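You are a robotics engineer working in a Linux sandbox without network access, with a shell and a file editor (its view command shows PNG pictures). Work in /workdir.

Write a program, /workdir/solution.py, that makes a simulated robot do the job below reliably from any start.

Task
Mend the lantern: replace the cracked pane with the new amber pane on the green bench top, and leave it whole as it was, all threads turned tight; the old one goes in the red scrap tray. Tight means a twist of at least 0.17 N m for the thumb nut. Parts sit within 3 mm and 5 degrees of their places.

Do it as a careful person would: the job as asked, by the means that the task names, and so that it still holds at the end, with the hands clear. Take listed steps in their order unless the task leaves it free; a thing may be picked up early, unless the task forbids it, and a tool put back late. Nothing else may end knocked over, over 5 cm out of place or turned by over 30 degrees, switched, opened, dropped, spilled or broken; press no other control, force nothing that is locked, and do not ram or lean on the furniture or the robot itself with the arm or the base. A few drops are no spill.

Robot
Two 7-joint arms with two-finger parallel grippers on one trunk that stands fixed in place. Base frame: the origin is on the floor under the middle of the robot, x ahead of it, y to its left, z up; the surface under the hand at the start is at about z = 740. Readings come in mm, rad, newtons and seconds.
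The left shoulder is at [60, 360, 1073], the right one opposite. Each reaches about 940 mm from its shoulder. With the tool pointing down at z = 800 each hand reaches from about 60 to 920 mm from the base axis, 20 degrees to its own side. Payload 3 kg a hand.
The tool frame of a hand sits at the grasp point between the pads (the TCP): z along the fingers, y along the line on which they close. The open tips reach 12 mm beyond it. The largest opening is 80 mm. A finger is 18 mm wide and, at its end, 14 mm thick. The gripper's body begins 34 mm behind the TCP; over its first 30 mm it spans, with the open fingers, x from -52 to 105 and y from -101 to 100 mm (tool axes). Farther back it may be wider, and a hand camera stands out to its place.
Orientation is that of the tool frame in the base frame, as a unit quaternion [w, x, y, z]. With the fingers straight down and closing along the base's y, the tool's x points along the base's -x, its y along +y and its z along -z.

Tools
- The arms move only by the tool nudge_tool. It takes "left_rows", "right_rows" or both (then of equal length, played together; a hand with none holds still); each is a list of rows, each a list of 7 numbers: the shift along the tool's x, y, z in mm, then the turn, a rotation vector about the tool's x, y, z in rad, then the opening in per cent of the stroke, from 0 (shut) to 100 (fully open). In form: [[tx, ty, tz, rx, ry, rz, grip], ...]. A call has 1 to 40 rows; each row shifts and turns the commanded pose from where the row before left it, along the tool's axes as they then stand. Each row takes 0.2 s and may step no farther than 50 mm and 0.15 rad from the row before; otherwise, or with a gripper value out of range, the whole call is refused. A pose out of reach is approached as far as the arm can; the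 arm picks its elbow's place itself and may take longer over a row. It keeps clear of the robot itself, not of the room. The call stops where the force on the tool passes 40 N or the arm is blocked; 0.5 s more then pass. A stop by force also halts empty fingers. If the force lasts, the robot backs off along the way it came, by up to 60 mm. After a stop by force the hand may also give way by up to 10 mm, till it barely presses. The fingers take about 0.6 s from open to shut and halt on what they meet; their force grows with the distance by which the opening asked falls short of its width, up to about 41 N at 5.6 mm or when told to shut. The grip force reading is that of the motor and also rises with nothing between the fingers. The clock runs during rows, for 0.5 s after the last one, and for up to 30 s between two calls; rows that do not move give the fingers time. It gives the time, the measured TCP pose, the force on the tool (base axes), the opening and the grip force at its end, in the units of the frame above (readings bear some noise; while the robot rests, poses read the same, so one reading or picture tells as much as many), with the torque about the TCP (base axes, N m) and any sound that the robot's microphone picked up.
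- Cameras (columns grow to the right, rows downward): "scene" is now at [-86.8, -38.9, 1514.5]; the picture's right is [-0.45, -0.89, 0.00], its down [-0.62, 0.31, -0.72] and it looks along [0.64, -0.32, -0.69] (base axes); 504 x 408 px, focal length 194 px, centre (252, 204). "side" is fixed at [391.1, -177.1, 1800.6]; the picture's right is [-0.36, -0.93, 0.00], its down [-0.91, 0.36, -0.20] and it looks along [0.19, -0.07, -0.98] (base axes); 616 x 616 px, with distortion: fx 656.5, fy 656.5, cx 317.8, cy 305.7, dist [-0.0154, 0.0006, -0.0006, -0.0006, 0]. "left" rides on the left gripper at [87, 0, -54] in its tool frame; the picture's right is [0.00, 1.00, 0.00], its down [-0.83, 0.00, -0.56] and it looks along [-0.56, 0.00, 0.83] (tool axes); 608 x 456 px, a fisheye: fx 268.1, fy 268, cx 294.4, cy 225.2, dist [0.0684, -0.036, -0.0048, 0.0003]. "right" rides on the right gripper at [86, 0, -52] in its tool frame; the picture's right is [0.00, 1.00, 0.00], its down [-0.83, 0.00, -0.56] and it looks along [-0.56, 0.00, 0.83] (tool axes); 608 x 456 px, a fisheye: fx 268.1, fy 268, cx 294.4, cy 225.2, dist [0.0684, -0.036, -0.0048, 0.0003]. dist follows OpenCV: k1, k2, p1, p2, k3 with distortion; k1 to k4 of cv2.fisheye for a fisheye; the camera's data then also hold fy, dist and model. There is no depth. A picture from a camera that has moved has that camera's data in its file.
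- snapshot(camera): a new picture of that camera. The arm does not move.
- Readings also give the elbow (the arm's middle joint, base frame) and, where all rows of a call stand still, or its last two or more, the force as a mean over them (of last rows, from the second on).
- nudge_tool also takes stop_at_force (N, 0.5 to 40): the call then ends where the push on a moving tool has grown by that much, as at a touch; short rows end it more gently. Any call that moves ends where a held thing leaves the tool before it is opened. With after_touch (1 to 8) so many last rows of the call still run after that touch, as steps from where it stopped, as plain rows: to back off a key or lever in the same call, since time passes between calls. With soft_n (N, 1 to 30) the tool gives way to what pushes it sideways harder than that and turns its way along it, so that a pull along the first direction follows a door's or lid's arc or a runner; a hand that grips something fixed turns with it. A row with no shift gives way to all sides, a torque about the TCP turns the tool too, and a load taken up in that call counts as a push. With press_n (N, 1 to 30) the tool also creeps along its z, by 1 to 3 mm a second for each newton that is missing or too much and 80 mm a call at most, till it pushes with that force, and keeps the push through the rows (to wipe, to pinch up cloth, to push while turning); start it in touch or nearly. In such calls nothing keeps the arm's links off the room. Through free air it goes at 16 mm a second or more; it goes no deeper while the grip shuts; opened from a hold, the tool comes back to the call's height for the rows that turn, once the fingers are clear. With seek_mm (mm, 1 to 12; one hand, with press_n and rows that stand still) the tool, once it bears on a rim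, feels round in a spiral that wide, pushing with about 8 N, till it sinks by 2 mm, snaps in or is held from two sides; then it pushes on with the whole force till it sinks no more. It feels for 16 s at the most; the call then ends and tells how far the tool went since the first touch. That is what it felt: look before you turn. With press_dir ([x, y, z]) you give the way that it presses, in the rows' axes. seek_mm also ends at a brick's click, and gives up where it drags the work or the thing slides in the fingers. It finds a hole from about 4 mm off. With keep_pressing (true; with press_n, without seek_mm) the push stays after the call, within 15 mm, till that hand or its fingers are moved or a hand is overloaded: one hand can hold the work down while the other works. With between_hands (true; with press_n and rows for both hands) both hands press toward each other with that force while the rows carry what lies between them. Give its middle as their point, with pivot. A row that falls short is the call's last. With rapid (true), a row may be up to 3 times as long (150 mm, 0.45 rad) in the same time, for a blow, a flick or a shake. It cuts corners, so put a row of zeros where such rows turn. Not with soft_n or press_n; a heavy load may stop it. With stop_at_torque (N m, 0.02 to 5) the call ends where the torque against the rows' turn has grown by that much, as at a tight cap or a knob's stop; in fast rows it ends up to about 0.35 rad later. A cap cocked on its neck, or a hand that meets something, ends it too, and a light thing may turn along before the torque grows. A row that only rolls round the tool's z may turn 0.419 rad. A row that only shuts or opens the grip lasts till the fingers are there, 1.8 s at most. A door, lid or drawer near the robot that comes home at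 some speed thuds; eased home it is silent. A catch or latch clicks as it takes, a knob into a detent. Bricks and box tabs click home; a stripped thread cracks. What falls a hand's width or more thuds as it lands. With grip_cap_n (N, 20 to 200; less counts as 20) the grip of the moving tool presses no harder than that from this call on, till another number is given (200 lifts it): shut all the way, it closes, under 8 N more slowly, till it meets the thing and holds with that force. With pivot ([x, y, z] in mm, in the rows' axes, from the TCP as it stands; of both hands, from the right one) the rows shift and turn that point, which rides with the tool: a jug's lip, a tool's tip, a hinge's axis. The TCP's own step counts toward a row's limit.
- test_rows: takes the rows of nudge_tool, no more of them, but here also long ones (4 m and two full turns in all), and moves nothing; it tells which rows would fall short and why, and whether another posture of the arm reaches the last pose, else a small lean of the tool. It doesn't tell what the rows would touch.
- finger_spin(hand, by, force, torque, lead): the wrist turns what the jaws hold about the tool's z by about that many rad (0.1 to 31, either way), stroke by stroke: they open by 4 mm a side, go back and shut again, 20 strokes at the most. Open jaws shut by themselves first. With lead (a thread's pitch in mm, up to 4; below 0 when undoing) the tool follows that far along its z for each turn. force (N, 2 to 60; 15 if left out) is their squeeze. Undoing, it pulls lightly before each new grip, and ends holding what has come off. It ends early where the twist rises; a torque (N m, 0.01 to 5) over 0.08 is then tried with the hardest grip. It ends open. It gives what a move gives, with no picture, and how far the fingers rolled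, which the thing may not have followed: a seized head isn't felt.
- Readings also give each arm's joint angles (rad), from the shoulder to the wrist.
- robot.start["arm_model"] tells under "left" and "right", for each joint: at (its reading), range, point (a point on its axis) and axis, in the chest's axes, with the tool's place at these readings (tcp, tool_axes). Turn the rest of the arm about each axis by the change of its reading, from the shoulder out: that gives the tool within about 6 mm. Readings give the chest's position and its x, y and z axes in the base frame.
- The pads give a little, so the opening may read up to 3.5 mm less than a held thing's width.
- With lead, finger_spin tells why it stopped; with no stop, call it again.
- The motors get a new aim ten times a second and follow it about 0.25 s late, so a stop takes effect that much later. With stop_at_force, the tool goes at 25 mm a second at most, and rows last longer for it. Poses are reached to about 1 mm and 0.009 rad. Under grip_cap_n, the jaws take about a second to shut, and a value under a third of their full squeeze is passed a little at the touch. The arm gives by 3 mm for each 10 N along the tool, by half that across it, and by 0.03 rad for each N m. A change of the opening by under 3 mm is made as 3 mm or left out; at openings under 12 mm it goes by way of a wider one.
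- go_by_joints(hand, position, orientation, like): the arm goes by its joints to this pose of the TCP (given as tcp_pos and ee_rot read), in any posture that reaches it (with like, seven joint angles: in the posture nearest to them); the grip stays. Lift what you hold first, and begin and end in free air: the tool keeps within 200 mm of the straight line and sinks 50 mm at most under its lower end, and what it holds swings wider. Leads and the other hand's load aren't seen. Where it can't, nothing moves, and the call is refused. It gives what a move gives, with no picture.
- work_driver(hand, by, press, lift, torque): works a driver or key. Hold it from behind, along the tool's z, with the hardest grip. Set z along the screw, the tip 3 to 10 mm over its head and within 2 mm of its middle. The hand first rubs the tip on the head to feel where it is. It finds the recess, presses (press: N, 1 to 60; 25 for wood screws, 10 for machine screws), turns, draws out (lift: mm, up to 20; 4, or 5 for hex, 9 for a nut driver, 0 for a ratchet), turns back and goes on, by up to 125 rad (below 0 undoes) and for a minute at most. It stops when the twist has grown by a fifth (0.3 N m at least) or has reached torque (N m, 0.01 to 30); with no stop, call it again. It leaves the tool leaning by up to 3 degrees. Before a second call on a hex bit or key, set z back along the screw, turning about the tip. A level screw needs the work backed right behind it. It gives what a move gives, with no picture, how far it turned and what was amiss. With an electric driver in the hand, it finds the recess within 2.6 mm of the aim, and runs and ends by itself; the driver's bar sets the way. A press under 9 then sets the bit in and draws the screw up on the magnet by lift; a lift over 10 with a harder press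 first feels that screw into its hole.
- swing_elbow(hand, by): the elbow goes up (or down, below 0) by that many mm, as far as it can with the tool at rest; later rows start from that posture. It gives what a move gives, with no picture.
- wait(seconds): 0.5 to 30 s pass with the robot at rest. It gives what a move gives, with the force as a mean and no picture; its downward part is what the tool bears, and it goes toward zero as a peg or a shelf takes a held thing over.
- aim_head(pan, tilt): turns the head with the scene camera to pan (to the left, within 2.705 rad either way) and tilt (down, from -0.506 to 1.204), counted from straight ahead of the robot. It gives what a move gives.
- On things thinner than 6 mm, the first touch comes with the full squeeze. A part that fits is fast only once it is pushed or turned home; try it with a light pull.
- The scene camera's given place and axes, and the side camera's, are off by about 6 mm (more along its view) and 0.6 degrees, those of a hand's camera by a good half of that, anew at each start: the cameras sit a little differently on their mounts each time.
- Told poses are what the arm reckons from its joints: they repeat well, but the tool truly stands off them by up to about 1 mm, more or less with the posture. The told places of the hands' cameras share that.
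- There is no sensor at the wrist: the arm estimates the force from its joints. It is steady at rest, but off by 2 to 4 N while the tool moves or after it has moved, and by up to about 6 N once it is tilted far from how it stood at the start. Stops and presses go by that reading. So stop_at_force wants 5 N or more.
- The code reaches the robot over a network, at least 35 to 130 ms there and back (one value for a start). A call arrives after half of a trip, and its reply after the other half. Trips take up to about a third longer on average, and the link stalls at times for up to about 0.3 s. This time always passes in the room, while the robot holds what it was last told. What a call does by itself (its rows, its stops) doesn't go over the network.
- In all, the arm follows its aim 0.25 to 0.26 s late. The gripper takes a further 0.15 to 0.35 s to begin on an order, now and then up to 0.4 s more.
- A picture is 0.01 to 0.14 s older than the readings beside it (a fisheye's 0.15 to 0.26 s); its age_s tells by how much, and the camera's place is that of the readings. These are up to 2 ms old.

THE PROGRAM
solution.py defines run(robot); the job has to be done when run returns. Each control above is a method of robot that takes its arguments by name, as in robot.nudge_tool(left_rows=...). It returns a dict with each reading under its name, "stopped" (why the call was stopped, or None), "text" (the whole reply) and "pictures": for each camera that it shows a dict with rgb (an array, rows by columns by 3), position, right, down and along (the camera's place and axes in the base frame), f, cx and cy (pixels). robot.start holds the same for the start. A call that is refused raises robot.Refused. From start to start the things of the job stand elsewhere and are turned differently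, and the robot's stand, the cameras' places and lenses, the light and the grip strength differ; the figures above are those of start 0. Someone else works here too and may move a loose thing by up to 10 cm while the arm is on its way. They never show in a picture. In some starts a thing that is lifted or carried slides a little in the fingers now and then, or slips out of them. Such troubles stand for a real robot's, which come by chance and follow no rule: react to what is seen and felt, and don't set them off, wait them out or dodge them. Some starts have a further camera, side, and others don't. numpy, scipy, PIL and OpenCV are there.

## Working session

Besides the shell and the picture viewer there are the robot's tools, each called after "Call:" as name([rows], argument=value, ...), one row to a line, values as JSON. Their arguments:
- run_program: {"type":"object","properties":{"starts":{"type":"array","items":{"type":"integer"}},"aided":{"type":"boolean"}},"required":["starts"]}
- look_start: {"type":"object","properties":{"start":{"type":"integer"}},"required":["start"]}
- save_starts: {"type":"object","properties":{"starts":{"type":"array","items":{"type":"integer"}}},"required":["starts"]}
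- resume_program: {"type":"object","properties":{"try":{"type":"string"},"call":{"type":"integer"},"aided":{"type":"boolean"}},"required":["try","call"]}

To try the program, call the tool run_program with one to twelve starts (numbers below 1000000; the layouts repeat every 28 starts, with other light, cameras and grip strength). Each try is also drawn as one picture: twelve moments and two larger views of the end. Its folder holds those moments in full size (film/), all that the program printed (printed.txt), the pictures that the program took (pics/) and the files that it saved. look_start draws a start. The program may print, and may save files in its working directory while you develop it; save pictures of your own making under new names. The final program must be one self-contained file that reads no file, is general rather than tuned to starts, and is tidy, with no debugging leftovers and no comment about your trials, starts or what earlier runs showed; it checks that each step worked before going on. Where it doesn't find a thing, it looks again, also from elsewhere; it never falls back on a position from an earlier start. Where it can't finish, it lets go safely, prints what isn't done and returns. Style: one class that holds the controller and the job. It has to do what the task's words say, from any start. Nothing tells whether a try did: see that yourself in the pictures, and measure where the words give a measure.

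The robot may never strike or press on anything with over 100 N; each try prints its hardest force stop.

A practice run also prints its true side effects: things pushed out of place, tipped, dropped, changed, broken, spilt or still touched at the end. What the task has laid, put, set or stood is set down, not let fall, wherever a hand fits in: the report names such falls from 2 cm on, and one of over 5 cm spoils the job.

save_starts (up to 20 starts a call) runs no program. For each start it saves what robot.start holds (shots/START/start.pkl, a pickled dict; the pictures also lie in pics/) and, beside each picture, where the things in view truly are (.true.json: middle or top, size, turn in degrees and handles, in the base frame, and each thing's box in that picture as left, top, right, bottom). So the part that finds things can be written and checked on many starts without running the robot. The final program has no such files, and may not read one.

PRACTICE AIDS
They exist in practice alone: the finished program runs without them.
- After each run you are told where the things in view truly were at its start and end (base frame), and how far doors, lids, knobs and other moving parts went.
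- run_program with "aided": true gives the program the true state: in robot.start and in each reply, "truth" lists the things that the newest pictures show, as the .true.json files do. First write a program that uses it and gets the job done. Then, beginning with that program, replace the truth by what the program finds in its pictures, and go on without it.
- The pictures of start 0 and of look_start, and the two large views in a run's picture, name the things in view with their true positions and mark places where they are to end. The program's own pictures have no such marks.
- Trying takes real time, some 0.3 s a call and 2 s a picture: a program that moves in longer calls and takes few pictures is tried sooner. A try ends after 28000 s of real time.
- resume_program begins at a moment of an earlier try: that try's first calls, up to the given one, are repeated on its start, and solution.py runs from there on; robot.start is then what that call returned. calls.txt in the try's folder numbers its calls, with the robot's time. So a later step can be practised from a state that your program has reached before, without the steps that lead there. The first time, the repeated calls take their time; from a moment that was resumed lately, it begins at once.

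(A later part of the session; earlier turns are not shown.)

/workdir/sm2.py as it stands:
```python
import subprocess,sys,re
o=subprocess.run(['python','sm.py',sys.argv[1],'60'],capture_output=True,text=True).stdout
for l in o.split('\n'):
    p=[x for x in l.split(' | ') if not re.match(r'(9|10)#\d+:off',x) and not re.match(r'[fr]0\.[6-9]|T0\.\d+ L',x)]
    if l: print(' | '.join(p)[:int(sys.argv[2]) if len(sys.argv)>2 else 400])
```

Call:
run_program(starts=[274,275,276,277,278,279,280,281,282,283,284,285], aided=true)

```text
start 274: the program ran to its end; ended at 517 s after 192 calls; force stops 0; side effects: none; picture: runs/074_start274/film.png
truly, at the start (base frame, mm): white lantern middle [440.0, -191.0, 807.0], turned -88.0 degrees; amber pane middle [491.0, -190.0, 795.0], turned -88.0 degrees; amber pane middle [438.0, -139.0, 795.0], turned 2.0 degrees; amber pane middle [441.0, -243.0, 795.0], turned 2.0 degrees; amber pane middle [570.0, -505.0, 791.0], turned -90.0 degrees; lantern frame middle [440.0, -191.0, 847.0], turned -88.0 degrees; lantern roof middle [440.0, -191.0, 878.0], turned -88.0 degrees; thumb nut middle [386.0, -141.0, 871.0], turned -88.0 degrees; thumb nut middle [493.0, -242.0, 871.0], turned -88.0 degrees; cracked pane middle [388.0, -193.0, 795.0], turned -88.0 degrees; red scrap tray top [448.0, -467.0, 744.0], turned -14.0 degrees; red scrap tray middle [448.0, -467.0, 752.0], turned -14.0 degrees; leaflet middle [703.0, -61.0, 885.0], turned -79.0 degrees
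truly, at the end (base frame, mm): white lantern middle [439.0, -189.0, 807.0], turned -86.0 degrees; amber pane middle [492.0, -185.0, 795.0], turned -86.0 degrees; amber pane middle [436.0, -137.0, 795.0], turned 4.0 degrees; amber pane middle [444.0, -241.0, 795.0], turned 4.0 degrees; amber pane middle [570.0, -505.0, 791.0], turned -90.0 degrees; lantern frame middle [440.0, -189.0, 847.0], turned -86.0 degrees; lantern roof middle [440.0, -189.0, 878.0], turned -86.0 degrees; thumb nut middle [577.0, -183.0, 751.0], turned -174.0 degrees; thumb nut middle [432.0, -327.0, 751.0], turned 64.0 degrees; cracked pane middle [388.0, -192.0, 795.0], turned -86.0 degrees; red scrap tray top [448.0, -467.0, 744.0], turned -14.0 degrees; red scrap tray middle [448.0, -467.0, 752.0], turned -14.0 degrees
Stopped: a thumb nut lies where the fingers can't get round it. Not done: take off the second nut, take off the roof, take off the frame, put the cracked pane in the tray, put in the new pane, put on the frame, put on the roof, screw on the first nut, screw on the second nut, draw back.

start 275: the program ran to its end; ended at 1088 s after 546 calls; force stops 0; side effects: none; picture: runs/074_start275/film.png
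truly, at the start (base frame, mm): white lantern middle [447.0, -340.0, 807.0], turned -122.0 degrees; amber pane middle [474.0, -296.0, 795.0], turned -32.0 degrees; amber pane middle [420.0, -385.0, 795.0], turned -32.0 degrees; amber pane middle [570.0, -555.0, 791.0], turned -90.0 degrees; lantern frame middle [447.0, -340.0, 847.0], turned -122.0 degrees; lantern roof middle [447.0, -340.0, 878.0], turned -122.0 degrees; thumb nut middle [430.0, -269.0, 871.0], turned -122.0 degrees; thumb nut middle [464.0, -412.0, 871.0], turned -122.0 degrees; cracked pane middle [403.0, -313.0, 795.0], turned -122.0 degrees; red scrap tray top [430.0, -570.0, 744.0], turned -90.0 degrees; leaflet middle [713.0, -162.0, 885.0], turned -99.0 degrees; red scrap tray middle [430.0, -570.0, 752.0], turned -90.0 degrees
truly, at the end (base frame, mm): white lantern middle [440.0, -341.0, 807.0], turned -126.0 degrees; amber pane middle [471.0, -299.0, 795.0], turned -36.0 degrees; amber pane middle [398.0, -312.0, 795.0], turned 54.0 degrees; lantern frame middle [441.0, -341.0, 847.0], turned -126.0 degrees; lantern roof middle [440.0, -341.0, 878.0], turned -126.0 degrees; thumb nut middle [428.0, -269.0, 871.0], turned -29.0 degrees; thumb nut middle [452.0, -414.0, 871.0], turned 67.0 degrees; cracked pane middle [432.0, -557.0, 746.0], turned 165.0 degrees; red scrap tray top [430.0, -570.0, 744.0], turned -90.0 degrees
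The lantern is mended.

start 276: the program ran to its end; ended at 922 s after 469 calls; force stops 0; side effects: none; picture: runs/074_start276/film.png
truly, at the start (base frame, mm): white lantern middle [707.0, 69.0, 807.0], turned -74.0 degrees; amber pane middle [693.0, 119.0, 795.0], turned 16.0 degrees; amber pane middle [722.0, 19.0, 795.0], turned 16.0 degrees; amber pane middle [902.0, -25.0, 791.0], turned -45.0 degrees; lantern frame middle [707.0, 69.0, 847.0], turned -74.0 degrees; lantern roof middle [707.0, 69.0, 878.0], turned -74.0 degrees; thumb nut middle [643.0, 105.0, 871.0], turned -74.0 degrees; thumb nut middle [772.0, 34.0, 871.0], turned -74.0 degrees; cracked pane middle [657.0, 55.0, 795.0], turned -74.0 degrees; red scrap tray top [813.0, -134.0, 744.0], turned -45.0 degrees; leaflet middle [741.0, 317.0, 885.0], turned -51.0 degrees; red scrap tray middle [813.0, -134.0, 752.0], turned -45.0 degrees
truly, at the end (base frame, mm): white lantern middle [702.0, 70.0, 807.0], turned -78.0 degrees; amber pane middle [713.0, 19.0, 795.0], turned 12.0 degrees; amber pane middle [651.0, 59.0, 795.0], turned 102.0 degrees; lantern frame middle [702.0, 70.0, 847.0], turned -78.0 degrees; lantern roof middle [703.0, 70.0, 878.0], turned -78.0 degrees; thumb nut middle [641.0, 110.0, 871.0], turned 44.0 degrees; thumb nut middle [764.0, 30.0, 871.0], turned 160.0 degrees; cracked pane middle [813.0, -134.0, 746.0], turned -120.0 degrees; red scrap tray top [813.0, -134.0, 744.0], turned -45.0 degrees
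The lantern is mended.

start 277: the program ran to its end; ended at 837 s after 451 calls; force stops 0; side effects: none; picture: runs/074_start277/film.png
truly, at the start (base frame, mm): white lantern middle [425.0, -257.0, 807.0], turned -140.0 degrees; amber pane middle [458.0, -297.0, 795.0], turned -140.0 degrees; amber pane middle [465.0, -223.0, 795.0], turned -50.0 degrees; amber pane middle [385.0, -290.0, 795.0], turned -50.0 degrees; amber pane middle [520.0, -605.0, 791.0], turned -90.0 degrees; lantern frame middle [425.0, -257.0, 847.0], turned -140.0 degrees; lantern roof middle [425.0, -257.0, 878.0], turned -140.0 degrees; thumb nut middle [432.0, -183.0, 871.0], turned -140.0 degrees; thumb nut middle [418.0, -330.0, 871.0], turned -140.0 degrees; cracked pane middle [392.0, -217.0, 795.0], turned -140.0 degrees; red scrap tray top [380.0, -620.0, 744.0], turned -90.0 degrees; light switch rocker middle [785.0, 150.0, 1193.0], turned to 7.0 degrees (shut -7.0, open 7.0); leaflet middle [673.0, -138.0, 885.0], turned -79.0 degrees; red scrap tray middle [380.0, -620.0, 752.0], turned -90.0 degrees
truly, at the end (base frame, mm): white lantern middle [423.0, -254.0, 807.0], turned -142.0 degrees; amber pane middle [456.0, -295.0, 795.0], turned -142.0 degrees; amber pane middle [464.0, -222.0, 795.0], turned -52.0 degrees; amber pane middle [382.0, -286.0, 795.0], turned -52.0 degrees; amber pane middle [392.0, -213.0, 795.0], turned 38.0 degrees; lantern frame middle [423.0, -254.0, 847.0], turned -142.0 degrees; lantern roof middle [423.0, -254.0, 878.0], turned -142.0 degrees; thumb nut middle [432.0, -181.0, 871.0], turned -103.0 degrees; thumb nut middle [414.0, -327.0, 871.0], turned -82.0 degrees; cracked pane middle [380.0, -622.0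, 746.0], turned 165.0 degrees; red scrap tray top [380.0, -620.0, 744.0], turned -90.0 degrees
truly, parts that move: light switch rocker turns from -7 (shut) to 7 (open) degrees: 7 at the start, 7 to 7 on the way, 7 at the end
The lantern is mended.

start 278: the program ran to its end; ended at 1023 s after 526 calls; force stops 0; side effects: none; picture: runs/074_start278/film.png
truly, at the start (base frame, mm): white lantern middle [591.0, 123.0, 807.0], turned -80.0 degrees; amber pane middle [582.0, 175.0, 795.0], turned 10.0 degrees; amber pane middle [599.0, 72.0, 795.0], turned 10.0 degrees; amber pane middle [866.0, -60.0, 791.0], turned -45.0 degrees; lantern frame middle [591.0, 123.0, 847.0], turned -80.0 degrees; lantern roof middle [591.0, 123.0, 878.0], turned -80.0 degrees; thumb nut middle [531.0, 166.0, 871.0], turned -80.0 degrees; thumb nut middle [650.0, 81.0, 871.0], turned -80.0 degrees; cracked pane middle [539.0, 115.0, 795.0], turned -80.0 degrees; red scrap tray top [718.0, -108.0, 744.0], turned 179.0 degrees; leaflet middle [667.0, 392.0, 885.0], turned -49.0 degrees; red scrap tray middle [718.0, -108.0, 752.0], turned 179.0 degrees
truly, at the end (base frame, mm): white lantern middle [597.0, 129.0, 807.0], turned -88.0 degrees; amber pane middle [599.0, 77.0, 795.0], turned 2.0 degrees; amber pane middle [545.0, 127.0, 795.0], turned -88.0 degrees; lantern frame middle [597.0, 130.0, 847.0], turned -88.0 degrees; lantern roof middle [597.0, 130.0, 878.0], turned -88.0 degrees; thumb nut middle [543.0, 179.0, 871.0], turned -121.0 degrees; thumb nut middle [651.0, 79.0, 871.0], turned 45.0 degrees; cracked pane middle [719.0, -98.0, 746.0], turned 0.0 degrees; red scrap tray top [718.0, -101.0, 744.0], turned 179.0 degrees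; leaflet middle [667.0, 392.0, 885.0], turned -49.0 degrees
The lantern is mended.

start 279: the program ran to its end; ended at 996 s after 543 calls; force stops 0; side effects: none; picture: runs/074_start279/film.png
truly, at the start (base frame, mm): white lantern middle [586.0, -203.0, 807.0], turned -22.0 degrees; amber pane middle [605.0, -155.0, 795.0], turned -22.0 degrees; amber pane middle [538.0, -184.0, 795.0], turned 68.0 degrees; amber pane middle [634.0, -222.0, 795.0], turned 68.0 degrees; amber pane middle [620.0, -505.0, 791.0], turned -90.0 degrees; lantern frame middle [586.0, -203.0, 847.0], turned -22.0 degrees; lantern roof middle [586.0, -203.0, 878.0], turned -22.0 degrees; thumb nut middle [518.0, -232.0, 871.0], turned -22.0 degrees; thumb nut middle [654.0, -174.0, 871.0], turned -22.0 degrees; cracked pane middle [566.0, -251.0, 795.0], turned -22.0 degrees; red scrap tray top [484.0, -415.0, 744.0], turned 152.0 degrees; red scrap tray middle [484.0, -415.0, 752.0], turned 152.0 degrees
truly, at the end (base frame, mm): white lantern middle [592.0, -193.0, 807.0], turned -29.0 degrees; amber pane middle [617.0, -147.0, 795.0], turned -28.0 degrees; amber pane middle [546.0, -168.0, 795.0], turned 61.0 degrees; amber pane middle [638.0, -218.0, 795.0], turned 61.0 degrees; amber pane middle [568.0, -239.0, 795.0], turned -29.0 degrees; lantern frame middle [592.0, -193.0, 847.0], turned -29.0 degrees; lantern roof middle [592.0, -193.0, 878.0], turned -29.0 degrees; thumb nut middle [521.0, -214.0, 871.0], turned 36.0 degrees; thumb nut middle [663.0, -172.0, 871.0], turned 112.0 degrees; cracked pane middle [480.0, -423.0, 746.0], turned -27.0 degrees; red scrap tray top [484.0, -415.0, 744.0], turned 152.0 degrees; red scrap tray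 middle [484.0, -415.0, 752.0], turned 152.0 degrees
truly, parts that move: light switch rocker turns from -7 (shut) to 7 (open) degrees: 7 at the start, 7 to 7 on the way, 7 at the end
The lantern is mended.

start 280: the program ran to its end; ended at 1162 s after 605 calls; force stops 1, the hardest at 40 N; side effects: none; picture: runs/074_start280/film.png
truly, at the start (base frame, mm): white lantern middle [621.0, -303.0, 807.0], turned -50.0 degrees; amber pane middle [588.0, -264.0, 795.0], turned 40.0 degrees; amber pane middle [655.0, -343.0, 795.0], turned 40.0 degrees; amber pane middle [620.0, -505.0, 791.0], turned -90.0 degrees; lantern frame middle [621.0, -303.0, 847.0], turned -50.0 degrees; lantern roof middle [621.0, -303.0, 878.0], turned -50.0 degrees; thumb nut middle [548.0, -297.0, 871.0], turned -50.0 degrees; thumb nut middle [695.0, -309.0, 871.0], turned -50.0 degrees; cracked pane middle [582.0, -337.0, 795.0], turned -50.0 degrees; red scrap tray top [480.0, -520.0, 744.0], turned -90.0 degrees; red scrap tray middle [480.0, -520.0, 752.0], turned -90.0 degrees
truly, at the end (base frame, mm): white lantern middle [626.0, -297.0, 807.0], turned -52.0 degrees; amber pane middle [593.0, -256.0, 795.0], turned 38.0 degrees; amber pane middle [658.0, -338.0, 795.0], turned 38.0 degrees; amber pane middle [584.0, -328.0, 795.0], turned -52.0 degrees; lantern frame middle [626.0, -297.0, 847.0], turned -52.0 degrees; lantern roof middle [626.0, -298.0, 878.0], turned -52.0 degrees; thumb nut middle [553.0, -287.0, 871.0], turned -30.0 degrees; thumb nut middle [699.0, -307.0, 871.0], turned 133.0 degrees; cracked pane middle [481.0, -520.0, 746.0], turned -15.0 degrees; red scrap tray top [480.0, -520.0, 744.0], turned -90.0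 degrees; red scrap tray middle [480.0, -520.0, 752.0], turned -90.0 degrees
truly, parts that move: light switch rocker turns from -7 (shut) to 7 (open) degrees: 7 at the start, 7 to 7 on the way, 7 at the end
The lantern is mended.

start 281: the program ran to its end; ended at 1009 s after 509 calls; force stops 0; side effects: none; picture: runs/074_start281/film.png
truly, at the start (base frame, mm): white lantern middle [561.0, -233.0, 807.0], turned -142.0 degrees; amber pane middle [593.0, -273.0, 795.0], turned -142.0 degrees; amber pane middle [520.0, -265.0, 795.0], turned -52.0 degrees; amber pane middle [620.0, -555.0, 791.0], turned -90.0 degrees; lantern frame middle [561.0, -233.0, 847.0], turned -142.0 degrees; lantern roof middle [561.0, -233.0, 878.0], turned -142.0 degrees; thumb nut middle [569.0, -160.0, 871.0], turned -142.0 degrees; thumb nut middle [552.0, -306.0, 871.0], turned -142.0 degrees; cracked pane middle [528.0, -192.0, 795.0], turned -142.0 degrees; red scrap tray top [480.0, -570.0, 744.0], turned -90.0 degrees; leaflet middle [772.0, -77.0, 885.0], turned -89.0 degrees; red scrap tray middle [480.0, -570.0, 752.0], turned -90.0 degrees
truly, at the end (base frame, mm): white lantern middle [570.0, -240.0, 807.0], turned -149.0 degrees; amber pane middle [597.0, -285.0, 795.0], turned -149.0 degrees; amber pane middle [525.0, -267.0, 795.0], turned -58.0 degrees; amber pane middle [542.0, -196.0, 795.0], turned 31.0 degrees; lantern frame middle [569.0, -241.0, 847.0], turned -149.0 degrees; lantern roof middle [569.0, -240.0, 878.0], turned -149.0 degrees; thumb nut middle [587.0, -169.0, 871.0], turned -36.0 degrees; thumb nut middle [552.0, -311.0, 871.0], turned -92.0 degrees; cracked pane middle [479.0, -576.0, 746.0], turned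 165.0 degrees; red scrap tray top [480.0, -570.0, 744.0], turned -90.0 degrees
The lantern is mended.

start 282: the program ran to its end; ended at 820 s after 411 calls; force stops 0; side effects: none; picture: runs/074_start282/film.png
truly, at the start (base frame, mm): white lantern middle [512.0, -215.0, 807.0], turned -75.0 degrees; amber pane middle [498.0, -165.0, 795.0], turned 15.0 degrees; amber pane middle [525.0, -266.0, 795.0], turned 15.0 degrees; amber pane middle [620.0, -555.0, 791.0], turned -90.0 degrees; lantern frame middle [512.0, -215.0, 847.0], turned -75.0 degrees; lantern roof middle [512.0, -215.0, 878.0], turned -75.0 degrees; thumb nut middle [448.0, -178.0, 871.0], turned -75.0 degrees; thumb nut middle [575.0, -252.0, 871.0], turned -75.0 degrees; cracked pane middle [461.0, -229.0, 795.0], turned -75.0 degrees; red scrap tray top [477.0, -440.0, 744.0], turned 138.0 degrees; leaflet middle [712.0, -220.0, 885.0], turned -85.0 degrees; red scrap tray middle [477.0, -440.0, 752.0], turned 138.0 degrees
truly, at the end (base frame, mm): white lantern middle [518.0, -203.0, 807.0], turned -83.0 degrees; amber pane middle [511.0, -152.0, 795.0], turned 7.0 degrees; amber pane middle [466.0, -210.0, 795.0], turned -83.0 degrees; lantern frame middle [518.0, -203.0, 847.0], turned -83.0 degrees; lantern roof middle [518.0, -203.0, 878.0], turned -83.0 degrees; thumb nut middle [460.0, -158.0, 871.0], turned -67.0 degrees; thumb nut middle [576.0, -249.0, 871.0], turned -84.0 degrees; cracked pane middle [474.0, -447.0, 746.0], turned -27.0 degrees; red scrap tray top [477.0, -440.0, 744.0], turned 138.0 degrees; red scrap tray middle [477.0, -440.0, 752.0], turned 138.0 degrees
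The lantern is mended.

start 283: the program ran to its end; ended at 810 s after 415 calls; force stops 0; side effects: none; picture: runs/074_start283/film.png
truly, at the start (base frame, mm): white lantern middle [443.0, -189.0, 807.0], turned -93.0 degrees; amber pane middle [495.0, -192.0, 795.0], turned -93.0 degrees; amber pane middle [446.0, -137.0, 795.0], turned -3.0 degrees; amber pane middle [441.0, -241.0, 795.0], turned -3.0 degrees; amber pane middle [520.0, -605.0, 791.0], turned -90.0 degrees; lantern frame middle [443.0, -189.0, 847.0], turned -93.0 degrees; lantern roof middle [443.0, -189.0, 878.0], turned -93.0 degrees; thumb nut middle [394.0, -135.0, 871.0], turned -93.0 degrees; thumb nut middle [493.0, -244.0, 871.0], turned -93.0 degrees; cracked pane middle [391.0, -187.0, 795.0], turned -93.0 degrees; red scrap tray top [502.0, -452.0, 744.0], turned 9.0 degrees; leaflet middle [696.0, -161.0, 885.0], turned -93.0 degrees; red scrap tray middle [502.0, -452.0, 752.0], turned 9.0 degrees; light switch rocker middle [785.0, 150.0, 1193.0], turned to 7.0 degrees (shut -7.0, open 7.0)
truly, at the end (base frame, mm): white lantern middle [446.0, -188.0, 807.0], turned -92.0 degrees; amber pane middle [499.0, -191.0, 795.0], turned -92.0 degrees; amber pane middle [449.0, -136.0, 795.0], turned -2.0 degrees; amber pane middle [444.0, -241.0, 795.0], turned -2.0 degrees; amber pane middle [395.0, -186.0, 795.0], turned 88.0 degrees; lantern frame middle [446.0, -189.0, 847.0], turned -93.0 degrees; lantern roof middle [447.0, -188.0, 878.0], turned -92.0 degrees; thumb nut middle [397.0, -134.0, 871.0], turned -131.0 degrees; thumb nut middle [496.0, -242.0, 871.0], turned -97.0 degrees; cracked pane middle [503.0, -446.0, 746.0], turned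 159.0 degrees; red scrap tray top [502.0, -450.0, 744.0], turned 9.0 degrees; red scrap tray middle [502.0, -450.0, 752.0], turned 9.0 degrees
truly, parts that move: light switch rocker turns from -7 (shut) to 7 (open) degrees: 7 at the start, 7 to 7 on the way, 7 at the end
The lantern is mended.

start 284: the program ran to its end; ended at 680 s after 249 calls; force stops 0; side effects: ln nut1 on the floor; picture: runs/074_start284/film.png
truly, at the start (base frame, mm): white lantern middle [613.0, 298.0, 807.0], turned -113.0 degrees; amber pane middle [593.0, 250.0, 795.0], turned -23.0 degrees; amber pane middle [866.0, 81.0, 791.0], turned -45.0 degrees; lantern frame middle [613.0, 298.0, 847.0], turned -113.0 degrees; lantern roof middle [613.0, 298.0, 878.0], turned -113.0 degrees; thumb nut middle [585.0, 366.0, 871.0], turned -113.0 degrees; thumb nut middle [641.0, 230.0, 871.0], turned -113.0 degrees; cracked pane middle [565.0, 318.0, 795.0], turned -113.0 degrees; red scrap tray top [742.0, 50.0, 744.0], turned -133.0 degrees; red scrap tray middle [742.0, 50.0, 752.0], turned -133.0 degrees; leaflet middle [742.0, 419.0, 885.0], turned -46.0 degrees
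truly, at the end (base frame, mm): white lantern middle [612.0, 299.0, 807.0], turned -113.0 degrees; amber pane middle [661.0, 279.0, 795.0], turned -113.0 degrees; amber pane middle [593.0, 251.0, 795.0], turned -23.0 degrees; amber pane middle [866.0, 81.0, 791.0], turned -45.0 degrees; lantern frame middle [613.0, 298.0, 847.0], turned -113.0 degrees; lantern roof middle [613.0, 298.0, 878.0], turned -113.0 degrees; thumb nut middle [126.0, 536.0, 12.0], turned -164.0 degrees; thumb nut middle [588.0, 130.0, 751.0], turned -120.0 degrees; cracked pane middle [564.0, 319.0, 795.0], turned -113.0 degrees; red scrap tray top [742.0, 50.0, 744.0], turned -133.0 degrees
Stopped: a thumb nut can't be found. Not done: take off the second nut, take off the roof, take off the frame, put the cracked pane in the tray, put in the new pane, put on the frame, put on the roof, screw on the first nut, screw on the second nut, draw back.

start 285: the program ran to its end; ended at 708 s after 346 calls; force stops 0; side effects: none; picture: runs/074_start285/film.png
truly, at the start (base frame, mm): white lantern middle [610.0, 149.0, 807.0], turned -65.0 degrees; amber pane middle [588.0, 196.0, 795.0], turned 25.0 degrees; amber pane middle [632.0, 101.0, 795.0], turned 25.0 degrees; amber pane middle [866.0, -60.0, 791.0], turned -45.0 degrees; lantern frame middle [610.0, 149.0, 847.0], turned -65.0 degrees; lantern roof middle [610.0, 149.0, 878.0], turned -65.0 degrees; thumb nut middle [541.0, 174.0, 871.0], turned -65.0 degrees; thumb nut middle [679.0, 123.0, 871.0], turned -65.0 degrees; cracked pane middle [563.0, 127.0, 795.0], turned -65.0 degrees; red scrap tray top [694.0, -102.0, 744.0], turned 130.0 degrees; leaflet middle [682.0, 389.0, 885.0], turned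 -41.0 degrees; light switch rocker middle [520.0, 662.0, 1193.0], turned to 7.0 degrees (shut -7.0, open 7.0); red scrap tray middle [694.0, -102.0, 752.0], turned 130.0 degrees
truly, at the end (base frame, mm): white lantern middle [611.0, 148.0, 807.0], turned -67.0 degrees; amber pane middle [659.0, 168.0, 795.0], turned -67.0 degrees; amber pane middle [591.0, 195.0, 795.0], turned 23.0 degrees; amber pane middle [632.0, 100.0, 795.0], turned 23.0 degrees; amber pane middle [564.0, 127.0, 795.0], turned -67.0 degrees; lantern frame middle [612.0, 147.0, 847.0], turned -67.0 degrees; lantern roof middle [611.0, 148.0, 878.0], turned -67.0 degrees; thumb nut middle [543.0, 175.0, 871.0], turned 41.0 degrees; thumb nut middle [649.0, 114.0, 871.0], turned 88.0 degrees; cracked pane middle [689.0, -107.0, 746.0], turned -50.0 degrees; red scrap tray top [690.0, -105.0, 744.0], turned 130.0 degrees; light switch rocker middle [520.0, 662.0, 1193.0], turned to 7.0 degrees (shut -7.0, open 7.0); leaflet middle [682.0, 389.0, 885.0], turned -41.0 degrees
truly, parts that move: light switch rocker turns from -7 (shut) to 7 (open) degrees: 7 at the start, 7 to 7 on the way, 7 at the end
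Stopped: a thumb nut lies where the fingers can't get round it. Not done: screw on the second nut, draw back.
```

```bash
cd /workdir && python sm2.py 074 300 | head -60 && wc -l core.py
```

```text
start274 1#73:nut z751 e0.2 t0/0 q1.72 | 1#102:nut z751 e0.6 t0/0 q1.83 | 2#160:nut z872 e0.9 t18/0 q1.65 | 2#190:nut z752 e0.5 t17/0 q1.96 | 2#190:("a thumb nut lies where the fingers can't get round i 
start275 1#73:nut z876 e1.8 t2/0 q1.63 | 2#130:nut z751 e1.2 t0/0 q2.05 | 3#167:roof z878 e1.2 t0/0 q1.65 S | 4#204:frame z847 e1.3 t0/0 q1.75 S | 4#211:off [ 0.62 0.38 -6.08] tilt 1 0 | p0.63 | r0.19 | 8#298:roof z889 e1.9 t11/11 q1.67
start276 1#55:Astray('a thumb nut slipped out of the fingers') take_off pick_up | 1#68:nut z876 e1.4 t1/0 q1.58 | p0.56 | r0.25 | 8#240:roof z889 e0.7 t11/11 q1.63
start277 p0.77 | r0.30 | 8#209:roof z766 e1.6 t2/0 q1.34
start278 2#107:nut z752 e0.4 t86/85 q2.0 | T1.00 L0.50 | 2#141:nut z751 e0.1 t0/0 q2.06 | r0.16 | 3#165:roof z764 e0.6 t0/0 q1.76 | 4#172:off [ 0.55 -0.56 -6.95] tilt 1 0 | p0.58 | r0.15 | 8#272:roof z764 e0.9 t0/0 q1.77 | 8#287:lowerF | 8#309:lowerF | 9#346:seek 15
start279 r0.27 | 3#155:roof z764 e1.0 t0/0 q1.69 | 4#179:frame z847 e0.6 t0/0 q1.7 S | p0.60 | 9#281:seek
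start280 2#139:STOP40 | f0.23 | 4#181:frame z747 e1.0 t0/0 q1.78 | p0.41 | f0.15 | 7#246:frame z747 e0.3 t0/0 q1.76 | r0.48 | 8#287:roof z764 e0.3 t0/0 q1.7 | 9#330:nut z751 e0.5 t0/0 q2.06 | 9#342:seek | 10#447:nut z751 e0.1 t0/0 q2.09 | 10#459:seek 14
start281 2#108:nut z871 e2.3 t2/0 q1.64 | r0.22 | 3#146:roof z764 e2.0 t0/0 q1.56 | 4#169:frame z847 e0.9 t0/0 q1.62 S | p0.71 | f0.11 | 7#251:frame z747 e2.4 t0/0 q1.78 | 10#417:nut z876 e1.3 t3/0 q1.68
start282 r0.21 | 3#121:roof z769 e1.3 t6/6 q1.6 | p0.50 | 9#239:nut z751 e0.4 t0/0 q2.05 | 9#251:seek
start283 3#108:off [-2.26 0.05 -3.4 ] tilt 1 1 | 4#122:off [-1.01 0.38 -5.37] tilt 0 0 | p0.51 | f0.15 | 7#194:frame z755 e1.4 t5/5 q1.51
start284 1#73:nut z752 e0.4 t85/85 q1.94 | T1.00 L0.49 | 1#109:nut z751 e0.1 t0/0 q2.03 | 
    2#157:MADE nut 3 False best (0.45,0.2) TRUE [([126,536,12],-164,90),([588,130,751],-120,0)] | 
    2#163:MADE nut 3 False best (0.88,0.12) TRUE [([126,536,12],-164,90),([588,130,751],-120,0)] | 
    2#169:MADE nut 3 False best (0.4,0.1) TRUE [([126,536,12],-164,90),([588,130,751],-120,0)] | 
    2#185:MADE nut 4 False best (0.49,-0.02) TRUE [([126,536,12],-164,90),([588,130,751],-120,0)] | 
    2#193:MADE nut 4 False best (0.82,0.09) TRUE [([126,536,12],-164,90),([588,130,751],-120,0)] | 
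    2#209:MADE nut 4 False best (0.59,0.04) TRUE [([126,536,12],-164,90),([588,130,751],-120,0)] | 
    2#217:MADE nut 4 False best (0.47,0.07) TRUE [([126,536,12],-164,90),([588,130,751],-120,0)] | 
    2#233:MADE nut 4 False best (0.61,0.13) TRUE [([126,536,12],-164,90),([588,130,751],-120,0)] | 
    2#241:MADE nut 4 False best (0.57,0.15) TRUE [([126,536,12],-164,90),([588,130,751],-120,0)] | 
    2#247:MADE nut 3 False best (0.38,0.04) TRUE [([126,536,12],-164,90),([588,130,751],-120,0)] 13
start285 r0.32 | 3#123:roof z764 e0.6 t0/0 q1.69 | p0.66 | 10#344:nut z874 e3.0 t125/0 q1.59 | 10#344:("a thumb nut lies where the fingers can't get round i 
1732 core.py
```

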